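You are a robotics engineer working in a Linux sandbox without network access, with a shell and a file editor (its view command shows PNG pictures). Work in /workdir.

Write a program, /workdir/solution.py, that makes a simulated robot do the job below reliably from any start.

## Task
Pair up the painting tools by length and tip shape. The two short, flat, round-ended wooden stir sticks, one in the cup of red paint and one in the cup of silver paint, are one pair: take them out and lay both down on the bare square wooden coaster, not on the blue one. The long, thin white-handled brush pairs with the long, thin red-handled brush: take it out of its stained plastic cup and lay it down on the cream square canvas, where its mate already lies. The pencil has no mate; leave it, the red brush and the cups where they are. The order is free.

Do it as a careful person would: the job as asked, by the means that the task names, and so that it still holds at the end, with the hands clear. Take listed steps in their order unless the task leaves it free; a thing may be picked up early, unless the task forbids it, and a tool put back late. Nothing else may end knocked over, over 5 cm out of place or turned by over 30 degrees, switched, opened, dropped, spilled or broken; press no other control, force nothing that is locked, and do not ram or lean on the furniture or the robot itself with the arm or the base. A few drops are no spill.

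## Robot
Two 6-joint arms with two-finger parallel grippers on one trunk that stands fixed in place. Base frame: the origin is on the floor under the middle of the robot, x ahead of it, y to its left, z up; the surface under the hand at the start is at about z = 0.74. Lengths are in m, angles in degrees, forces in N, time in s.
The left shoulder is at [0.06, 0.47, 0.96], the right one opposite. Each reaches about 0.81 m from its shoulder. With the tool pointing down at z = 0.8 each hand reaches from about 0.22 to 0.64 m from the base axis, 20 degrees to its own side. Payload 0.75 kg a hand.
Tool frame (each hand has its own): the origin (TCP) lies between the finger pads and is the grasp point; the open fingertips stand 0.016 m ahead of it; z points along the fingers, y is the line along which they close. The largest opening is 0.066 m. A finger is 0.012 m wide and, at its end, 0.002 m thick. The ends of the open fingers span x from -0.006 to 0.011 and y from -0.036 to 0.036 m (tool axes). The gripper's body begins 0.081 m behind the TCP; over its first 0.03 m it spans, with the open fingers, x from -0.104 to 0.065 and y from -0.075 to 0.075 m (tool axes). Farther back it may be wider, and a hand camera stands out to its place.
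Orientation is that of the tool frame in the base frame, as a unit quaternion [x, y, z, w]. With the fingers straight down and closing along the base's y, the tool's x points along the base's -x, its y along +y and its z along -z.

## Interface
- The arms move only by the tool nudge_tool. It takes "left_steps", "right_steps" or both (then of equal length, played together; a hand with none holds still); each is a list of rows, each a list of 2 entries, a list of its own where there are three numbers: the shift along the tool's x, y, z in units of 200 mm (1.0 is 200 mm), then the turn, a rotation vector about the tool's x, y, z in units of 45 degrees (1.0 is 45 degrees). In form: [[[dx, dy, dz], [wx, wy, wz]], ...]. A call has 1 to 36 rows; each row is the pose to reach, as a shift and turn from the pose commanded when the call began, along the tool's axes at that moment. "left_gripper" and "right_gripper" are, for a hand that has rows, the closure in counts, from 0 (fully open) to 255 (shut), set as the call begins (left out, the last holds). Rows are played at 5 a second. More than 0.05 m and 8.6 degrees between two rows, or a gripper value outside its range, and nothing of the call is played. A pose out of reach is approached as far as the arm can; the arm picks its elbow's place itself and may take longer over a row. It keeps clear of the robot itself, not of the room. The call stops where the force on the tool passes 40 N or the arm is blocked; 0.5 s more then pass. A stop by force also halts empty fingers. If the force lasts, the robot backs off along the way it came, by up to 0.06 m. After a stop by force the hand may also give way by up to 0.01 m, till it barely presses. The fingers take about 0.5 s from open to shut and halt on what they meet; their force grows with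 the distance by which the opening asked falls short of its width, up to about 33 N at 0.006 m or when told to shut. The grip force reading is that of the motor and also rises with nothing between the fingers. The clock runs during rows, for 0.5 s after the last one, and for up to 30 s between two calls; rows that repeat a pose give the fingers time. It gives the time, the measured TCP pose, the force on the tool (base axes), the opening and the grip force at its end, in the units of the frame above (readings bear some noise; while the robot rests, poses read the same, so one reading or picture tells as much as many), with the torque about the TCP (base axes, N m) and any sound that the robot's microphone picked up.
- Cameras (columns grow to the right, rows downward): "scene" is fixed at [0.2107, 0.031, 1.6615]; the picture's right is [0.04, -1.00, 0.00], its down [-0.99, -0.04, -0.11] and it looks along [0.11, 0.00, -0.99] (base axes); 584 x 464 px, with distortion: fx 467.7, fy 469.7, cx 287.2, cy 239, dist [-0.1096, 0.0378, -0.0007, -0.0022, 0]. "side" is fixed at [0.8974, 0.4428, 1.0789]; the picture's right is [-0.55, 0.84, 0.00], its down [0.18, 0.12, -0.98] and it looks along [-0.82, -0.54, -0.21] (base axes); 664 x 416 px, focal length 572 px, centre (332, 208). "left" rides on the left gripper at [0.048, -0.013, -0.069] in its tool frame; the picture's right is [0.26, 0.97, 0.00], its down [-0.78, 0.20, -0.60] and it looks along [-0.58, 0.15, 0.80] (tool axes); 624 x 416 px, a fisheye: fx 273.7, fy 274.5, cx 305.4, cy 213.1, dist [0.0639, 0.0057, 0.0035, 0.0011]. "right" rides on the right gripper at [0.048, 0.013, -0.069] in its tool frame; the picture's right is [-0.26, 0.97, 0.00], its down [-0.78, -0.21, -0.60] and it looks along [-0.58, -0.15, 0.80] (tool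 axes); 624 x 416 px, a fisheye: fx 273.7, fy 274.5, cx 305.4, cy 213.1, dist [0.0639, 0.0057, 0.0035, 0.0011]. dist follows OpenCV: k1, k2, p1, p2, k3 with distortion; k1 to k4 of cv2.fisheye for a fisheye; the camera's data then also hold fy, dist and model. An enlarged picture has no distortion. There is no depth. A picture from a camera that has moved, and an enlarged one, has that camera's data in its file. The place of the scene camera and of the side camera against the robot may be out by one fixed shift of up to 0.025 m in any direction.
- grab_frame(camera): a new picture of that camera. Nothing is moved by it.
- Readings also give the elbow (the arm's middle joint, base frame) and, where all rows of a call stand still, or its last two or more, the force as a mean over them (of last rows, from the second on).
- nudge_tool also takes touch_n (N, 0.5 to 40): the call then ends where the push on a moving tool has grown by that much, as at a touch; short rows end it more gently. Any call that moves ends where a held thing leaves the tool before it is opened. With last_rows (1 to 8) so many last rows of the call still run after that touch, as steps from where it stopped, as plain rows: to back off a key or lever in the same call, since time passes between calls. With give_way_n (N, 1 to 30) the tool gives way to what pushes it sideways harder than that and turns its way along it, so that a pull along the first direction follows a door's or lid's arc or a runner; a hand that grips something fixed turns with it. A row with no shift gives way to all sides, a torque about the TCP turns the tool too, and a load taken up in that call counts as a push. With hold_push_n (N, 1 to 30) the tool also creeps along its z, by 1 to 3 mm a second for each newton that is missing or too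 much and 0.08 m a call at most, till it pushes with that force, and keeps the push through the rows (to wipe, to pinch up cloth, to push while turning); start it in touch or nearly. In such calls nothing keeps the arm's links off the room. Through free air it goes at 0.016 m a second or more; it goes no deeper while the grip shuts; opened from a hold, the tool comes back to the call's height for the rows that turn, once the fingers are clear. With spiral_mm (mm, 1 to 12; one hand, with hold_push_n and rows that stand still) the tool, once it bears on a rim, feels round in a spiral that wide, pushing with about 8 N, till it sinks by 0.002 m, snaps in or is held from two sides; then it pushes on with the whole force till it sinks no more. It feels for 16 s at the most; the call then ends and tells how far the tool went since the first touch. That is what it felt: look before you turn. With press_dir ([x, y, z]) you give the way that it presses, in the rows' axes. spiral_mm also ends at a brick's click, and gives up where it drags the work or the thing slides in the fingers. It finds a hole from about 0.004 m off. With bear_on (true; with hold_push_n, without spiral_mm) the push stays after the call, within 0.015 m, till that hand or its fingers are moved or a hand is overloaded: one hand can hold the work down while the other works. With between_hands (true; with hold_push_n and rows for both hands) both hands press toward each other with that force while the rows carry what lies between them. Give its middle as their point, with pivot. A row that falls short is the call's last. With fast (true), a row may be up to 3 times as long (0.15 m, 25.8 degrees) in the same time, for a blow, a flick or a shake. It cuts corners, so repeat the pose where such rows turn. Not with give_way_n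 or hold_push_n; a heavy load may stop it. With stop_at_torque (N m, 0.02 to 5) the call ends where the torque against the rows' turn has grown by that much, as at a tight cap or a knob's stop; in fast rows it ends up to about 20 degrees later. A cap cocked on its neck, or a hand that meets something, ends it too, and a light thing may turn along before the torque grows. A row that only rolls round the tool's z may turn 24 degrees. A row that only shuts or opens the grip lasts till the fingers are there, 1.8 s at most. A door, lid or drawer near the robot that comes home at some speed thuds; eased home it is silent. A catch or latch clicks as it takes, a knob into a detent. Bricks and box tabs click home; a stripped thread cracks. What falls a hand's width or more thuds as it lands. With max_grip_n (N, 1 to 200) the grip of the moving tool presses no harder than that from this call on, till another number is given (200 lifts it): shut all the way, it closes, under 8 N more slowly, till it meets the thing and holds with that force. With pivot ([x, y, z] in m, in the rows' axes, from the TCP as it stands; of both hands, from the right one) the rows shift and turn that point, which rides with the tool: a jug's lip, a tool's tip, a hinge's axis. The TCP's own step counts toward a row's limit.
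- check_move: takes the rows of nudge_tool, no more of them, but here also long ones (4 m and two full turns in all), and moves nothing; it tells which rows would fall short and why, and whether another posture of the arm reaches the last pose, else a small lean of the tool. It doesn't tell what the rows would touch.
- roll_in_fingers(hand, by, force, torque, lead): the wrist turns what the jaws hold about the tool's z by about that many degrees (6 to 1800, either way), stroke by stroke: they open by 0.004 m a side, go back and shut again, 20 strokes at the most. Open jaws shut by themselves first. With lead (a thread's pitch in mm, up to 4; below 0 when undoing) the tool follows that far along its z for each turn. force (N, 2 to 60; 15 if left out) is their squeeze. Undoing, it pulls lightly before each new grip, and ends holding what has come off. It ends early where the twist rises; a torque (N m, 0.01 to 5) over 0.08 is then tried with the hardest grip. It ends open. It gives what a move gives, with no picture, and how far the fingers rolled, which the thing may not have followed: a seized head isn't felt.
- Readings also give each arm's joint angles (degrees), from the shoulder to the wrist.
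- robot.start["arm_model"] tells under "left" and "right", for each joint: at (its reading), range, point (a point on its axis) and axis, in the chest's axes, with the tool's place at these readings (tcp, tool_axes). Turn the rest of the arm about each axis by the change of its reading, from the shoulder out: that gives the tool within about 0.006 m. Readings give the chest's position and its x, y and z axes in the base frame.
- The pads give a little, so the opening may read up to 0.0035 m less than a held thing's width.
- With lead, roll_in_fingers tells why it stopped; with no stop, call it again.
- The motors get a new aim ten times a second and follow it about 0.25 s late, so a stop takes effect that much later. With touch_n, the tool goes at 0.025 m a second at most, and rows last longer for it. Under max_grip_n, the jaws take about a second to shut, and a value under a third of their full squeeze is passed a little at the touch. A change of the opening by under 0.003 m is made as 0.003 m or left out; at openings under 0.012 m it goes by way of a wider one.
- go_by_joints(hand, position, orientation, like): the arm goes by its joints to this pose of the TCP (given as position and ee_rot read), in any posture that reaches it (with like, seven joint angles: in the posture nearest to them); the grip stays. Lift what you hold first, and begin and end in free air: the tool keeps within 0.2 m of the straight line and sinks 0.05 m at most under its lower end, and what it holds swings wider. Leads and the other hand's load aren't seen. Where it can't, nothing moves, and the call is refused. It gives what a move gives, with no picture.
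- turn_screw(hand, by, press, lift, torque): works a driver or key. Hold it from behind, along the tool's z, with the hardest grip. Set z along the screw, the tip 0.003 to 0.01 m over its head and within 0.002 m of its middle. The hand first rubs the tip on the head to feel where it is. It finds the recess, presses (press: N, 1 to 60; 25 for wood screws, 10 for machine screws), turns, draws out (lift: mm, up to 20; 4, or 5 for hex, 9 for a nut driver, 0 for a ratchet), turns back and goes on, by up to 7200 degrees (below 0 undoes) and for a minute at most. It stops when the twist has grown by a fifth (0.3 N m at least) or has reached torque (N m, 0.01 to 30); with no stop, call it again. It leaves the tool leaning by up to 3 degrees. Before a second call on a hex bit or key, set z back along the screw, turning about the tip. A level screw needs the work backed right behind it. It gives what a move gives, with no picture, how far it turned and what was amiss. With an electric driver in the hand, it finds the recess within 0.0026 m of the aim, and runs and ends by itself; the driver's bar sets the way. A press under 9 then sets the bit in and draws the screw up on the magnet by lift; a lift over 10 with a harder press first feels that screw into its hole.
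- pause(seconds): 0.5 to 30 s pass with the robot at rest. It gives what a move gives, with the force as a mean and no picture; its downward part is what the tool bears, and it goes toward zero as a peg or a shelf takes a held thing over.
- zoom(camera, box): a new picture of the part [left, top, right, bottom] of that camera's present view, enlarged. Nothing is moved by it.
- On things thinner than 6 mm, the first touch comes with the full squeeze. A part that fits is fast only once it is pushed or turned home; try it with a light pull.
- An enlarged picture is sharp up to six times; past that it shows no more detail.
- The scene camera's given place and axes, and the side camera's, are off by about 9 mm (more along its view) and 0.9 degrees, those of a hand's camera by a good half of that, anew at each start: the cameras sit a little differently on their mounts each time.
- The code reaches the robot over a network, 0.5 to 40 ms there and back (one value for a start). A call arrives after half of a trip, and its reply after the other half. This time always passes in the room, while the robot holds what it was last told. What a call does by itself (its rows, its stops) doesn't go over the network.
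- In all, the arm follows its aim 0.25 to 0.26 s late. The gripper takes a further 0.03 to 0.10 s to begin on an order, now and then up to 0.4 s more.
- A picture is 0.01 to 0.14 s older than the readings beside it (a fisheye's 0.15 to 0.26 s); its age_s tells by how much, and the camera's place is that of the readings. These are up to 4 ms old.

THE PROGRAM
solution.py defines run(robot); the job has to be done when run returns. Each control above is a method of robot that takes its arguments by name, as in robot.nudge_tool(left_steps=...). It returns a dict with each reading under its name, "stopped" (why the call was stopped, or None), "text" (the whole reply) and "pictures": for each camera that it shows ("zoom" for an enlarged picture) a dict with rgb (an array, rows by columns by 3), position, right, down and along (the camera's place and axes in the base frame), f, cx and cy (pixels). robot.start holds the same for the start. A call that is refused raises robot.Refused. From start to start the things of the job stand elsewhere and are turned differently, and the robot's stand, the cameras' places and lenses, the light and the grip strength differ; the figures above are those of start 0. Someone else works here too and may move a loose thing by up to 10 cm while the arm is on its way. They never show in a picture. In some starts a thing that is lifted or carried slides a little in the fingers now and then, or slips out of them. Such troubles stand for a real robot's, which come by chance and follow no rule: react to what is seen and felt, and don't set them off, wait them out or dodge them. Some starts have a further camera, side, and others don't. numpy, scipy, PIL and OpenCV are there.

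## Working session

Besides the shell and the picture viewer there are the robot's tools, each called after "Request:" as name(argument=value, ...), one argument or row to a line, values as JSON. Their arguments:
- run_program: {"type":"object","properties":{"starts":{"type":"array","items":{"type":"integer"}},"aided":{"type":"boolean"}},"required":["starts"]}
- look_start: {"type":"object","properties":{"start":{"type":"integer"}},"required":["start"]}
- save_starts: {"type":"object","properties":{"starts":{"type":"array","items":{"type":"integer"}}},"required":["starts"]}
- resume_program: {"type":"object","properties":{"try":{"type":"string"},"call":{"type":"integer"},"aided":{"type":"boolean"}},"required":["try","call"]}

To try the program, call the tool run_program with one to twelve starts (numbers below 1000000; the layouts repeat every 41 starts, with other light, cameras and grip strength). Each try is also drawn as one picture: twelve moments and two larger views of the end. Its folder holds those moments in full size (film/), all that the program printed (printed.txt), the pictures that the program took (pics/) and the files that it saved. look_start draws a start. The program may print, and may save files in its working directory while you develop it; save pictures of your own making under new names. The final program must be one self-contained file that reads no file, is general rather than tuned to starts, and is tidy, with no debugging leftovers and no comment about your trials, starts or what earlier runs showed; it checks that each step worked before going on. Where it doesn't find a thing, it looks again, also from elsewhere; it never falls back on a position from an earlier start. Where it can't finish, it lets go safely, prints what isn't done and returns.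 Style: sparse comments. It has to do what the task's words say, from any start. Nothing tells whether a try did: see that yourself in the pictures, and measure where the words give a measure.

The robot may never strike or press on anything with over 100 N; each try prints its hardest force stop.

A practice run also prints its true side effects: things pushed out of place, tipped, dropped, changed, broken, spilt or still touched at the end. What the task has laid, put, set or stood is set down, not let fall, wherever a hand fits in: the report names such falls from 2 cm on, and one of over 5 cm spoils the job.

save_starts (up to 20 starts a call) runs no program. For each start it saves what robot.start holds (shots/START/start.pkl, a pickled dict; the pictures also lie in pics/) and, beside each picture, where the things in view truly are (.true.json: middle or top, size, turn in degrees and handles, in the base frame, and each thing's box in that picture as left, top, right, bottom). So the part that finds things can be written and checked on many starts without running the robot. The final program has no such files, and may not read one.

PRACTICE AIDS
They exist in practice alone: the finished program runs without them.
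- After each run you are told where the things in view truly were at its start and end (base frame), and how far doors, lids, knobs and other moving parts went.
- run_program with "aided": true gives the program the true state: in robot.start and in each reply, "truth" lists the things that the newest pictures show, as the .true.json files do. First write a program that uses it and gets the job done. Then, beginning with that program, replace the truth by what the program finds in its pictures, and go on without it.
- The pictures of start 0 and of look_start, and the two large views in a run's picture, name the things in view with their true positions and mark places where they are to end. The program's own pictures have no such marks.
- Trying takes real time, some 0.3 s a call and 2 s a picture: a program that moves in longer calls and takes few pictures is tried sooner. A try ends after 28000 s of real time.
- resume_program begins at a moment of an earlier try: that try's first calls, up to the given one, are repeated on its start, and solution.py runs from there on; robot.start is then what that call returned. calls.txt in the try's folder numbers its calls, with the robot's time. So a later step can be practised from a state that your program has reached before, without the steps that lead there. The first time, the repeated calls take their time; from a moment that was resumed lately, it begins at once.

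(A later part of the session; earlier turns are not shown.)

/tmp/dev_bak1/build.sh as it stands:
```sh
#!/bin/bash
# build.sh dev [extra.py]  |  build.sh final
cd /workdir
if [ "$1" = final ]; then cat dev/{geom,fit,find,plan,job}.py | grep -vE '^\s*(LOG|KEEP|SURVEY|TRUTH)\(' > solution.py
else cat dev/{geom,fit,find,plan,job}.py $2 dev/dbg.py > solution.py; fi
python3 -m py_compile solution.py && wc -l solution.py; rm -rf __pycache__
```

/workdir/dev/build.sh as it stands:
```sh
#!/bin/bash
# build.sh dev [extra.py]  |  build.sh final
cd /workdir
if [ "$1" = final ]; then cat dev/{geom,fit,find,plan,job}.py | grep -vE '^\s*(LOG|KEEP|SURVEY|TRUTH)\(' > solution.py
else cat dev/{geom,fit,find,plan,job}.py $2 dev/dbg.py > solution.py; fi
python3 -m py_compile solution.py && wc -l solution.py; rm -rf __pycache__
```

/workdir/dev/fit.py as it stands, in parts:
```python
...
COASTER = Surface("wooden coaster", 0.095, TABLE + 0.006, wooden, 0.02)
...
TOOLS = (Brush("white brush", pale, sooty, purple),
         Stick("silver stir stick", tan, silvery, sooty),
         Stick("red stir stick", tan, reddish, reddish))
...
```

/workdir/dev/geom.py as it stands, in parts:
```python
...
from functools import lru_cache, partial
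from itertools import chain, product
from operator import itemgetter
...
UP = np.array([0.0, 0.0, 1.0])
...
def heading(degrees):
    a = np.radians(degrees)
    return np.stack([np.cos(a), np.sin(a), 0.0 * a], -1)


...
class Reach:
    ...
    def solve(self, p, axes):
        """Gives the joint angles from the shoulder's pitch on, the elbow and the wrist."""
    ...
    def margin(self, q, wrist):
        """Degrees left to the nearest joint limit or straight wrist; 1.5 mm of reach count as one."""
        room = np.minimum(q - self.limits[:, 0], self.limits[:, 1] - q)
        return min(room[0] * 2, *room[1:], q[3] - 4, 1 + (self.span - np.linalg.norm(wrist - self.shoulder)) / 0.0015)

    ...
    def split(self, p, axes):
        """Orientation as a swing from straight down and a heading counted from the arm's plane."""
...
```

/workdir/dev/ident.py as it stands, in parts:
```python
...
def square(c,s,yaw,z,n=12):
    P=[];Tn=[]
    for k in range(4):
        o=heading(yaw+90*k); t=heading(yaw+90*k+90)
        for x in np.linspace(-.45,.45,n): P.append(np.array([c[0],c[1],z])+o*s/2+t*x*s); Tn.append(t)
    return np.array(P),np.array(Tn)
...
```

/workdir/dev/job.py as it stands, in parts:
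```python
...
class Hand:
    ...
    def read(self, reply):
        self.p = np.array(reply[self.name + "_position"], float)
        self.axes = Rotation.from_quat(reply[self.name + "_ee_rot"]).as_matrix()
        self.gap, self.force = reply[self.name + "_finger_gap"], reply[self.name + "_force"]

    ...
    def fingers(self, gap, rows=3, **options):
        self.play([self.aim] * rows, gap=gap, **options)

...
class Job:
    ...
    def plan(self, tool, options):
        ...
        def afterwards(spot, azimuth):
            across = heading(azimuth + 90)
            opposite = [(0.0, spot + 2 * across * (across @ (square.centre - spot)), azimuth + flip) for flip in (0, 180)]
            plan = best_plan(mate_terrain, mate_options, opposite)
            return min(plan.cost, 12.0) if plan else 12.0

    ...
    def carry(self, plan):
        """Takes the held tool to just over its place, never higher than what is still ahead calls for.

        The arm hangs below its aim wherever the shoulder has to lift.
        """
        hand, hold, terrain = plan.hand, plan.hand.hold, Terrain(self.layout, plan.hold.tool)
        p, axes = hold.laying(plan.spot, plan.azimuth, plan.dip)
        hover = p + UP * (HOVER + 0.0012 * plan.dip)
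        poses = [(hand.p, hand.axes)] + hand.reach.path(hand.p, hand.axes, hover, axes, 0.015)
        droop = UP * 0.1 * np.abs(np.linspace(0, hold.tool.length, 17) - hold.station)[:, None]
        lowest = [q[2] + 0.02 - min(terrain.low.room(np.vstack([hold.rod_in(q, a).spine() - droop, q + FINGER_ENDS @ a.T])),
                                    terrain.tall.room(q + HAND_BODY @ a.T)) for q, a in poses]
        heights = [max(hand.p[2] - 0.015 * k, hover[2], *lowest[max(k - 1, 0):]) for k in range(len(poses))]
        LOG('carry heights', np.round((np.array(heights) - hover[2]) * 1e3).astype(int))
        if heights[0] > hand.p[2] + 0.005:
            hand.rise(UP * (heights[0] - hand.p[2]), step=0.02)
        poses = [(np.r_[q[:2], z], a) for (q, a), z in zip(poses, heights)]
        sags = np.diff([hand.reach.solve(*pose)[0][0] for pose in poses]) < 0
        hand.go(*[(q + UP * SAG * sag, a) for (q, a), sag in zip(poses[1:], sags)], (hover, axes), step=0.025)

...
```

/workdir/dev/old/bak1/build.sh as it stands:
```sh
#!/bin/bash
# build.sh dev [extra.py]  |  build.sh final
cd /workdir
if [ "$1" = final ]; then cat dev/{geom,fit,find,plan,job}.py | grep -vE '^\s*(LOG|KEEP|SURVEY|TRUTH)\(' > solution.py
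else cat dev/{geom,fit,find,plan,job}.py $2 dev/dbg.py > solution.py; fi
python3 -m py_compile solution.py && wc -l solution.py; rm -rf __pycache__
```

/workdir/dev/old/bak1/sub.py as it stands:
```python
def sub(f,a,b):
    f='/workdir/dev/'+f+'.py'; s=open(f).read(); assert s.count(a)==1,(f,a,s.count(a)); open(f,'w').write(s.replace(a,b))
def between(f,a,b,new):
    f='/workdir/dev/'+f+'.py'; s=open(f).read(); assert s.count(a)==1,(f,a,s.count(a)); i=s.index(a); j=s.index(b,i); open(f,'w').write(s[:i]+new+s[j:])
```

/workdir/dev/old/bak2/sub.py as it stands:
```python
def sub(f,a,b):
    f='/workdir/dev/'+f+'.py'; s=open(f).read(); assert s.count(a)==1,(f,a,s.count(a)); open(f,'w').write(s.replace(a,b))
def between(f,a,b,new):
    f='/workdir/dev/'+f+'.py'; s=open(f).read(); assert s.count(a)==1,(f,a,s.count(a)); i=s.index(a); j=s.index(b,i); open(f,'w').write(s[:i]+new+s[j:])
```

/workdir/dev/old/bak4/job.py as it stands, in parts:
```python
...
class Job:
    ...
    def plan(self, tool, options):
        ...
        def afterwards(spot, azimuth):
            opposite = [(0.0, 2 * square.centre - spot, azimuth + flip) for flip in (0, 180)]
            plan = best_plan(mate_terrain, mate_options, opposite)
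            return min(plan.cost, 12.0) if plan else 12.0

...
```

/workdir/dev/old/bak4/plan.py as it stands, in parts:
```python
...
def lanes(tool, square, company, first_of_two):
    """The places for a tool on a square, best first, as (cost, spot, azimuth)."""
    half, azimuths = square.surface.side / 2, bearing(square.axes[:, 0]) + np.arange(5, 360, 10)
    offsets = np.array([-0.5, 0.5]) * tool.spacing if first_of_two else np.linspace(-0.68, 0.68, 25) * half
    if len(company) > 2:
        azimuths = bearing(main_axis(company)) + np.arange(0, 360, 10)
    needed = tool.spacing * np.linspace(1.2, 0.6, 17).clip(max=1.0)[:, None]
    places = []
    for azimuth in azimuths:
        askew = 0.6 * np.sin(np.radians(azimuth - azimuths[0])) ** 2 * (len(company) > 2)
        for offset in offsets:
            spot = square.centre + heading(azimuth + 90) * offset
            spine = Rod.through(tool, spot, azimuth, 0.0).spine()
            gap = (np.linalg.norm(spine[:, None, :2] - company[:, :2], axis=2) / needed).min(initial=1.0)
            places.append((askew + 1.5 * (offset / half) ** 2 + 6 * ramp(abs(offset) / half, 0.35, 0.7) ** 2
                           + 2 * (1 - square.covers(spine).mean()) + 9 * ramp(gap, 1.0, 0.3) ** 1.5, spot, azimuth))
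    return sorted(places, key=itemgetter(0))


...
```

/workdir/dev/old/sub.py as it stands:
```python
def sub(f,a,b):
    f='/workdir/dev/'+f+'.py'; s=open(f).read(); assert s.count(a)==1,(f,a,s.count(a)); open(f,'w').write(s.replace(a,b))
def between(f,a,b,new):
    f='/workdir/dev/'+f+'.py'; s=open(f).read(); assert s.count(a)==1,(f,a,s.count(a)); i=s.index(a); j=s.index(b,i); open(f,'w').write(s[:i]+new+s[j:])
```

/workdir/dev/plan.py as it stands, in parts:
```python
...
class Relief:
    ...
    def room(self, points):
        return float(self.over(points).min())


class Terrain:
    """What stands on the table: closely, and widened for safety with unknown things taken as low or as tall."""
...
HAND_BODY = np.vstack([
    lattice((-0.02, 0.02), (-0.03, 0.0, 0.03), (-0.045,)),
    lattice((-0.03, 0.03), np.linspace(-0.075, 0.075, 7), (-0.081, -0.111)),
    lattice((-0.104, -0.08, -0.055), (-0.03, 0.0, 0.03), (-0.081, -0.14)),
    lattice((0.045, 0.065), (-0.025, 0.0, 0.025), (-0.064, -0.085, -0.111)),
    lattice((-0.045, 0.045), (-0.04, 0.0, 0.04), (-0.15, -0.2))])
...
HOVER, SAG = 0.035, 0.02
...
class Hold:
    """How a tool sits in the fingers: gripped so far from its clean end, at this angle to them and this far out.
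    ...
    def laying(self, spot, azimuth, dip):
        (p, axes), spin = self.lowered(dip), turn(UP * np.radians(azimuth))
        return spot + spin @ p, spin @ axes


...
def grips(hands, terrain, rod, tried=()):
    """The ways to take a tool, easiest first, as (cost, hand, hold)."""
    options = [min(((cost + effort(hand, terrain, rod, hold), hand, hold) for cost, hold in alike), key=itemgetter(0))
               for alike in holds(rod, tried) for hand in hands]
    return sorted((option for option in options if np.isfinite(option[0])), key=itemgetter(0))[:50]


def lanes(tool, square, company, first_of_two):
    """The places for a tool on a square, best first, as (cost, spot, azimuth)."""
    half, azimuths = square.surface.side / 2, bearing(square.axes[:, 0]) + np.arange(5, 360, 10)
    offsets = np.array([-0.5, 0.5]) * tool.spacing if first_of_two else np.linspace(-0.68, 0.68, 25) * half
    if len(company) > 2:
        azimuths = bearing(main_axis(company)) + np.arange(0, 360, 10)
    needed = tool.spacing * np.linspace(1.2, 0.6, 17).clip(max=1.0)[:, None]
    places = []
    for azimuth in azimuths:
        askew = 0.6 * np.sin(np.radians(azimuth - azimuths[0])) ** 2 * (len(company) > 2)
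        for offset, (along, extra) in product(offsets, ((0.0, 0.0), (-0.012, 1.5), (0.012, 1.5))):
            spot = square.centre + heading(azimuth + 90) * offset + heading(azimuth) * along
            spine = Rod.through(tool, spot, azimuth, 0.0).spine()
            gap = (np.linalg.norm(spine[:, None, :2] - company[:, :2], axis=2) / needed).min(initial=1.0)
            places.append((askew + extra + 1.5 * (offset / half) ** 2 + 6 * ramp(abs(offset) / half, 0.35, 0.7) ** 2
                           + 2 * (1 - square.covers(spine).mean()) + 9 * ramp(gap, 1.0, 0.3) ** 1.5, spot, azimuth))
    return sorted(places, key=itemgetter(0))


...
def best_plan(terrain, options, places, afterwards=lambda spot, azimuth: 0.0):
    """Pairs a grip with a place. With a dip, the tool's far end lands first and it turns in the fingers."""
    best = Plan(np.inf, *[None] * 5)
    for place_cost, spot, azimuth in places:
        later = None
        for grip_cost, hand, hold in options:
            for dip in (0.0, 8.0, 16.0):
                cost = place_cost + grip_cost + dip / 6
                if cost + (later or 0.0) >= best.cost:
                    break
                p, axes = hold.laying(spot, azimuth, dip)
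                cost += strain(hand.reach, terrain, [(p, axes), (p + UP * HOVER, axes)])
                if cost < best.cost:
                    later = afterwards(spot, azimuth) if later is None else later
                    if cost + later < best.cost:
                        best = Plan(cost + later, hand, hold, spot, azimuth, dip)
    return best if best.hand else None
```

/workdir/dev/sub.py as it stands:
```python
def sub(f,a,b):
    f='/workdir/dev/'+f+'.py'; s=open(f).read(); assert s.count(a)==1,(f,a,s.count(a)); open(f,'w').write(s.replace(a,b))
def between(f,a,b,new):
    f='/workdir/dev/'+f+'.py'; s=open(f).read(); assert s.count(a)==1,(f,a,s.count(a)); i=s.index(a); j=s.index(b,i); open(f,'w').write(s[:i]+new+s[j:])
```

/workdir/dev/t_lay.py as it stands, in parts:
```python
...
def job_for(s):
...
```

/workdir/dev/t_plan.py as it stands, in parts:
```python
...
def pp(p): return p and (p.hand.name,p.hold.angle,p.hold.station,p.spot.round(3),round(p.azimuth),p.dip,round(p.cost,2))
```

```bash
cd /workdir; cat > /tmp/t1.py <<'EOF'
exec(open('dev/t_lay.py').read().split("if __name__")[0])
for s in (21,1,14,15):
    job=job_for(s); tool=TOOLS[1]; T=Terrain(job.layout,tool); G=grips(job.hands,T,job.layout.rods[tool])
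    print(s,job.layout.squares[COASTER].centre,job.layout.rods[tool].rim,[(h.name[0],g.angle,round(c,1)) for c,h,g in G][:14])
    p=job.plan(tool,G); h=p.hold; print(pp(p))
    for hh in (h,Hold(tool,h.station+0.005,h.angle+1,h.depth-0.004),Hold(tool,h.station+0.005,h.angle,h.depth),Hold(tool,h.station,h.angle,h.depth-0.004)):
        q,a=hh.laying(p.spot,p.azimuth,p.dip)
        for z in (0,HOVER):
            ang,el,wr=p.hand.reach.solve(q+UP*z,a)
            print('   ',q+UP*z,ang.round(),round(p.hand.reach.margin(ang,wr),1),round((p.hand.reach.span-np.linalg.norm(wr-p.hand.reach.shoulder))*1e3),round(T.low.room(q+UP*z+HAND_BODY@a.T)*1e3))
print(job.hands[0].reach.limits)
EOF
python3 /tmp/t1.py
```

```text
21 [ 0.537 -0.028  0.746] [ 0.38  -0.06   0.795] [('r', 50, np.float64(0.2)), ('r', 54, np.float64(0.2)), ('r', 46, np.float64(0.3)), ('r', 42, np.float64(0.5)), ('l', 70, np.float64(0.6)), ('l', 74, np.float64(0.6)), ('r', 38, np.float64(0.8)), ('r', 58, np.float64(0.8)), ('r', 34, np.float64(1.1)), ('r', 30, np.float64(1.4)), ('l', 66, np.float64(1.7)), ('r', -50, np.float64(2.2)), ('r', -54, np.float64(2.2)), ('r', -46, np.float64(2.3))]
('left', 66, 0.02, array([ 0.519, -0.029,  0.746]), -45, 0.0, np.float64(4.65))
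    [ 0.493 -0.002  0.763] [64. 43.  1. 57. -3.] 12.6 19 47
    [ 0.493 -0.002  0.798] [61. 42.  1. 60. -3.] 13.2 18 82
    [ 0.497 -0.006  0.763] [73. 24.  1. 70. -3.] -5.5 0 50
    [ 0.497 -0.006  0.798] [70. 22.  1. 75. -3.] -0.4 -1 85
    [ 0.496 -0.005  0.763] [66. 38.  1. 60. -3.] 7.9 13 47
    [ 0.496 -0.005  0.798] [63. 38.  1. 63. -3.] 9.0 12 82
    [ 0.494 -0.003  0.763] [67. 36.  1. 63. -3.] 5.9 10 49
    [ 0.494 -0.003  0.798] [64. 35.  1. 67. -3.] 7.0 9 84
1 [ 0.572 -0.005  0.746] [ 0.33  -0.06   0.795] [('r', 58, np.float64(0.0)), ('r', 54, np.float64(0.1)), ('r', 62, np.float64(0.1)), ('r', 50, np.float64(0.2)), ('l', 70, np.float64(0.3)), ('r', 46, np.float64(0.3)), ('l', 66, np.float64(0.4)), ('r', 42, np.float64(0.5)), ('l', 62, np.float64(0.6)), ('l', 74, np.float64(0.7)), ('r', 38, np.float64(0.8)), ('r', 66, np.float64(0.8)), ('r', 34, np.float64(1.1)), ('r', 30, np.float64(1.4))]
('left', 62, 0.02, array([ 0.554, -0.007,  0.746]), -40, 0.0, np.float64(3.19))
    [0.525 0.017 0.763] [63. 45.  2. 51. -6.] 14.2 23 58
    [0.525 0.017 0.798] [60. 45.  2. 55. -6.] 15.9 22 93
    [0.53  0.013 0.763] [70. 29.  1. 63. -5.] -0.7 4 54
    [0.53  0.013 0.798] [67. 29.  1. 67. -5.] 3.0 3 89
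    [0.529 0.014 0.763] [65. 41.  2. 54. -6.] 10.1 17 52
    [0.529 0.014 0.798] [62. 41.  2. 57. -5.] 11.7 16 87
    [0.527 0.016 0.763] [66. 39.  2. 57. -5.] 8.4 14 59
    [0.527 0.016 0.798] [63. 39.  2. 61. -5.] 9.8 13 94
14 [ 0.571 -0.049  0.746] [ 0.38  -0.11   0.795] [('r', 58, np.float64(0.0)), ('r', 62, np.float64(0.0)), ('r', 54, np.float64(0.1)), ('r', 66, np.float64(0.1)), ('r', 50, np.float64(0.2)), ('r', 46, np.float64(0.3)), ('r', 70, np.float64(0.4)), ('r', 42, np.float64(0.5)), ('r', 38, np.float64(0.8)), ('r', 34, np.float64(1.1)), ('r', 30, np.float64(1.4)), ('r', 74, np.float64(1.6)), ('r', -58, np.float64(2.0)), ('r', -62, np.float64(2.0))]
('right', 54, 0.02, array([ 0.57 , -0.062,  0.746]), 357, 0.0, np.float64(4.24))
    [ 0.532 -0.06   0.762] [ 59.  56. -29.  50.  67.] 22.1 41 44
    [ 0.532 -0.06   0.797] [ 55.  56. -28.  53.  65.] 28.9 42 79
    [ 0.539 -0.06   0.763] [ 61.  50. -23.  54.  61.] 17.2 30 49
    [ 0.539 -0.06   0.798] [ 58.  50. -22.  58.  59.] 20.7 30 84
    [ 0.537 -0.06   0.762] [ 60.  54. -28.  51.  65.] 20.3 38 47
    [ 0.537 -0.06   0.797] [ 56.  54. -27.  54.  63.] 26.2 38 82
    [ 0.534 -0.06   0.763] [ 60.  53. -26.  52.  63.] 20.1 36 48
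    [ 0.534 -0.06   0.798] [ 56.  53. -25.  55.  62.] 25.0 36 83
15 [ 0.593 -0.097  0.746] [ 0.38  -0.11   0.795] [('r', 58, np.float64(0.0)), ('r', 62, np.float64(0.0)), ('r', 54, np.float64(0.1)), ('r', 66, np.float64(0.1)), ('r', 50, np.float64(0.2)), ('r', 46, np.float64(0.3)), ('r', 70, np.float64(0.4)), ('r', 42, np.float64(0.5)), ('r', 38, np.float64(0.8)), ('r', 34, np.float64(1.1)), ('r', 30, np.float64(1.4)), ('r', 74, np.float64(1.6)), ('r', -58, np.float64(2.0)), ('r', -62, np.float64(2.0))]
('right', 58, 0.02, array([ 0.593, -0.084,  0.746]), 362, 0.0, np.float64(3.77))
    [ 0.554 -0.085  0.763] [ 58.  56. -21.  49.  53.] 23.1 41 54
    [ 0.554 -0.085  0.798] [ 55.  56. -20.  52.  51.] 28.2 41 89
    [ 0.561 -0.085  0.763] [ 62.  48. -16.  55.  47.] 16.4 26 52
    [ 0.561 -0.085  0.798] [ 58.  47. -15.  59.  46.] 18.3 26 87
    [ 0.559 -0.085  0.763] [ 60.  53. -20.  50.  51.] 20.9 36 49
    [ 0.559 -0.085  0.798] [ 56.  53. -19.  54.  50.] 25.0 36 84
    [ 0.556 -0.085  0.763] [ 60.  52. -18.  52.  50.] 20.3 34 57
    [ 0.556 -0.085  0.798] [ 56.  52. -17.  55.  48.] 23.5 34 92
[[-104.   70.]
 [   2.  178.]
 [-175.  175.]
 [-105.  126.]
 [-175.  175.]]
```

```bash
cd /workdir; python3 - <<'EOF'
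exec(open('dev/sub.py').read())
sub('plan','''        for offset, (along, extra) in product(offsets, ((0.0, 0.0), (-0.012, 1.5), (0.012, 1.5))):
            spot = square.centre + heading(azimuth + 90) * offset + heading(azimuth) * along
''','''        for offset in offsets:
            spot = square.centre + heading(azimuth + 90) * offset
''')
sub('plan','''places.append((askew + extra + 1.5''','''places.append((askew + 1.5''')
sub('geom','from itertools import chain, product','from itertools import chain')
sub('job','''            across = heading(azimuth + 90)
            opposite = [(0.0, spot + 2 * across * (across @ (square.centre - spot)), azimuth + flip) for flip in (0, 180)]
''','''            opposite = [(0.0, 2 * square.centre - spot, azimuth + flip) for flip in (0, 180)]
''')
sub('plan','''            for dip in (0.0, 8.0, 16.0):
                cost = place_cost + grip_cost + dip / 6
''','''            for dip in (0.0, -5.0, 8.0, -10.0, 16.0):
                cost = place_cost + grip_cost + abs(dip) / 6 * (2 - np.sign(dip)) ** 0.5
''')
sub('plan','''            for dip in (0.0, -5.0, 8.0, -10.0, 16.0):
                cost = place_cost + grip_cost + abs(dip) / 6 * (2 - np.sign(dip)) ** 0.5
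''','''            for dip, dip_cost in ((0.0, 0.0), (-5.0, 1.2), (8.0, 1.3), (16.0, 2.7), (-10.0, 3.0)):
                cost = place_cost + grip_cost + dip_cost
''')
sub('plan','''With a dip, the tool's far end lands first and it turns in the fingers."""''','''A dip lands the tool's far end first; a negative one gains reach."""''')
sub('job','0.0012 * plan.dip','0.0012 * max(plan.dip, 0.0)')
EOF
time python3 dev/t_lay.py | awk '{ if ($0 ~ /c([2-9]|1[0-9])\./ || $0 ~ /NO/ || $0 ~ /d-/) print }'
```

```text
1 [ 0.57 -0.  ] l62 c2.8 al-0 off13 d-5 -> c4.3 0.4s | l50 c0.6 al-0 off-13 d0 -> c0.9 0.1s |
2 [ 0.6  -0.02] r50 c2.0 al-0 off13 d0 -> c2.4 0.4s | r42 c1.7 al0 off-13 d0 -> c1.2 0.2s |
3 [ 0.56 -0.01] r54 c1.8 al0 off13 d0 -> c2.1 0.4s | r42 c1.7 al-0 off-13 d0 -> c1.0 0.1s |
5 [0.55 0.04] r46 c3.0 al-0 off-13 d0 -> c3.3 0.4s | l54 c0.8 al-0 off13 d0 -> c1.1 0.2s |
14 [ 0.57 -0.05] r54 c4.2 al-0 off-13 d0 -> c4.4 0.9s | l46 c3.4 al-0 off22 d0 -> c4.9 0.3s |
15 [ 0.59 -0.1 ] r58 c3.7 al-0 off13 d0 -> c4.1 1.0s | r34 c3.7 al0 off-13 d8 -> c2.4 0.2s |
21 [ 0.54 -0.03] l66 c4.2 al-0 off-13 d-5 -> c4.5 0.7s | l54 c0.7 al-0 off13 d0 -> c1.4 0.1s |
27 [ 0.59 -0.01] r54 c1.3 al-0 off13 d0 -> c2.1 0.2s | r46 c1.1 al0 off-13 d0 -> c0.8 0.1s |
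28 [ 0.51 -0.02] r58 c2.0 al0 off13 d0 -> c2.2 0.6s | l62 c1.1 al0 off13 d0 -> c2.1 0.2s |
real	0m11.707s
user	0m21.538s
sys	0m0.259s
```

```bash
cd /workdir; dev/build.sh dev
```

```text
1716 solution.py
```

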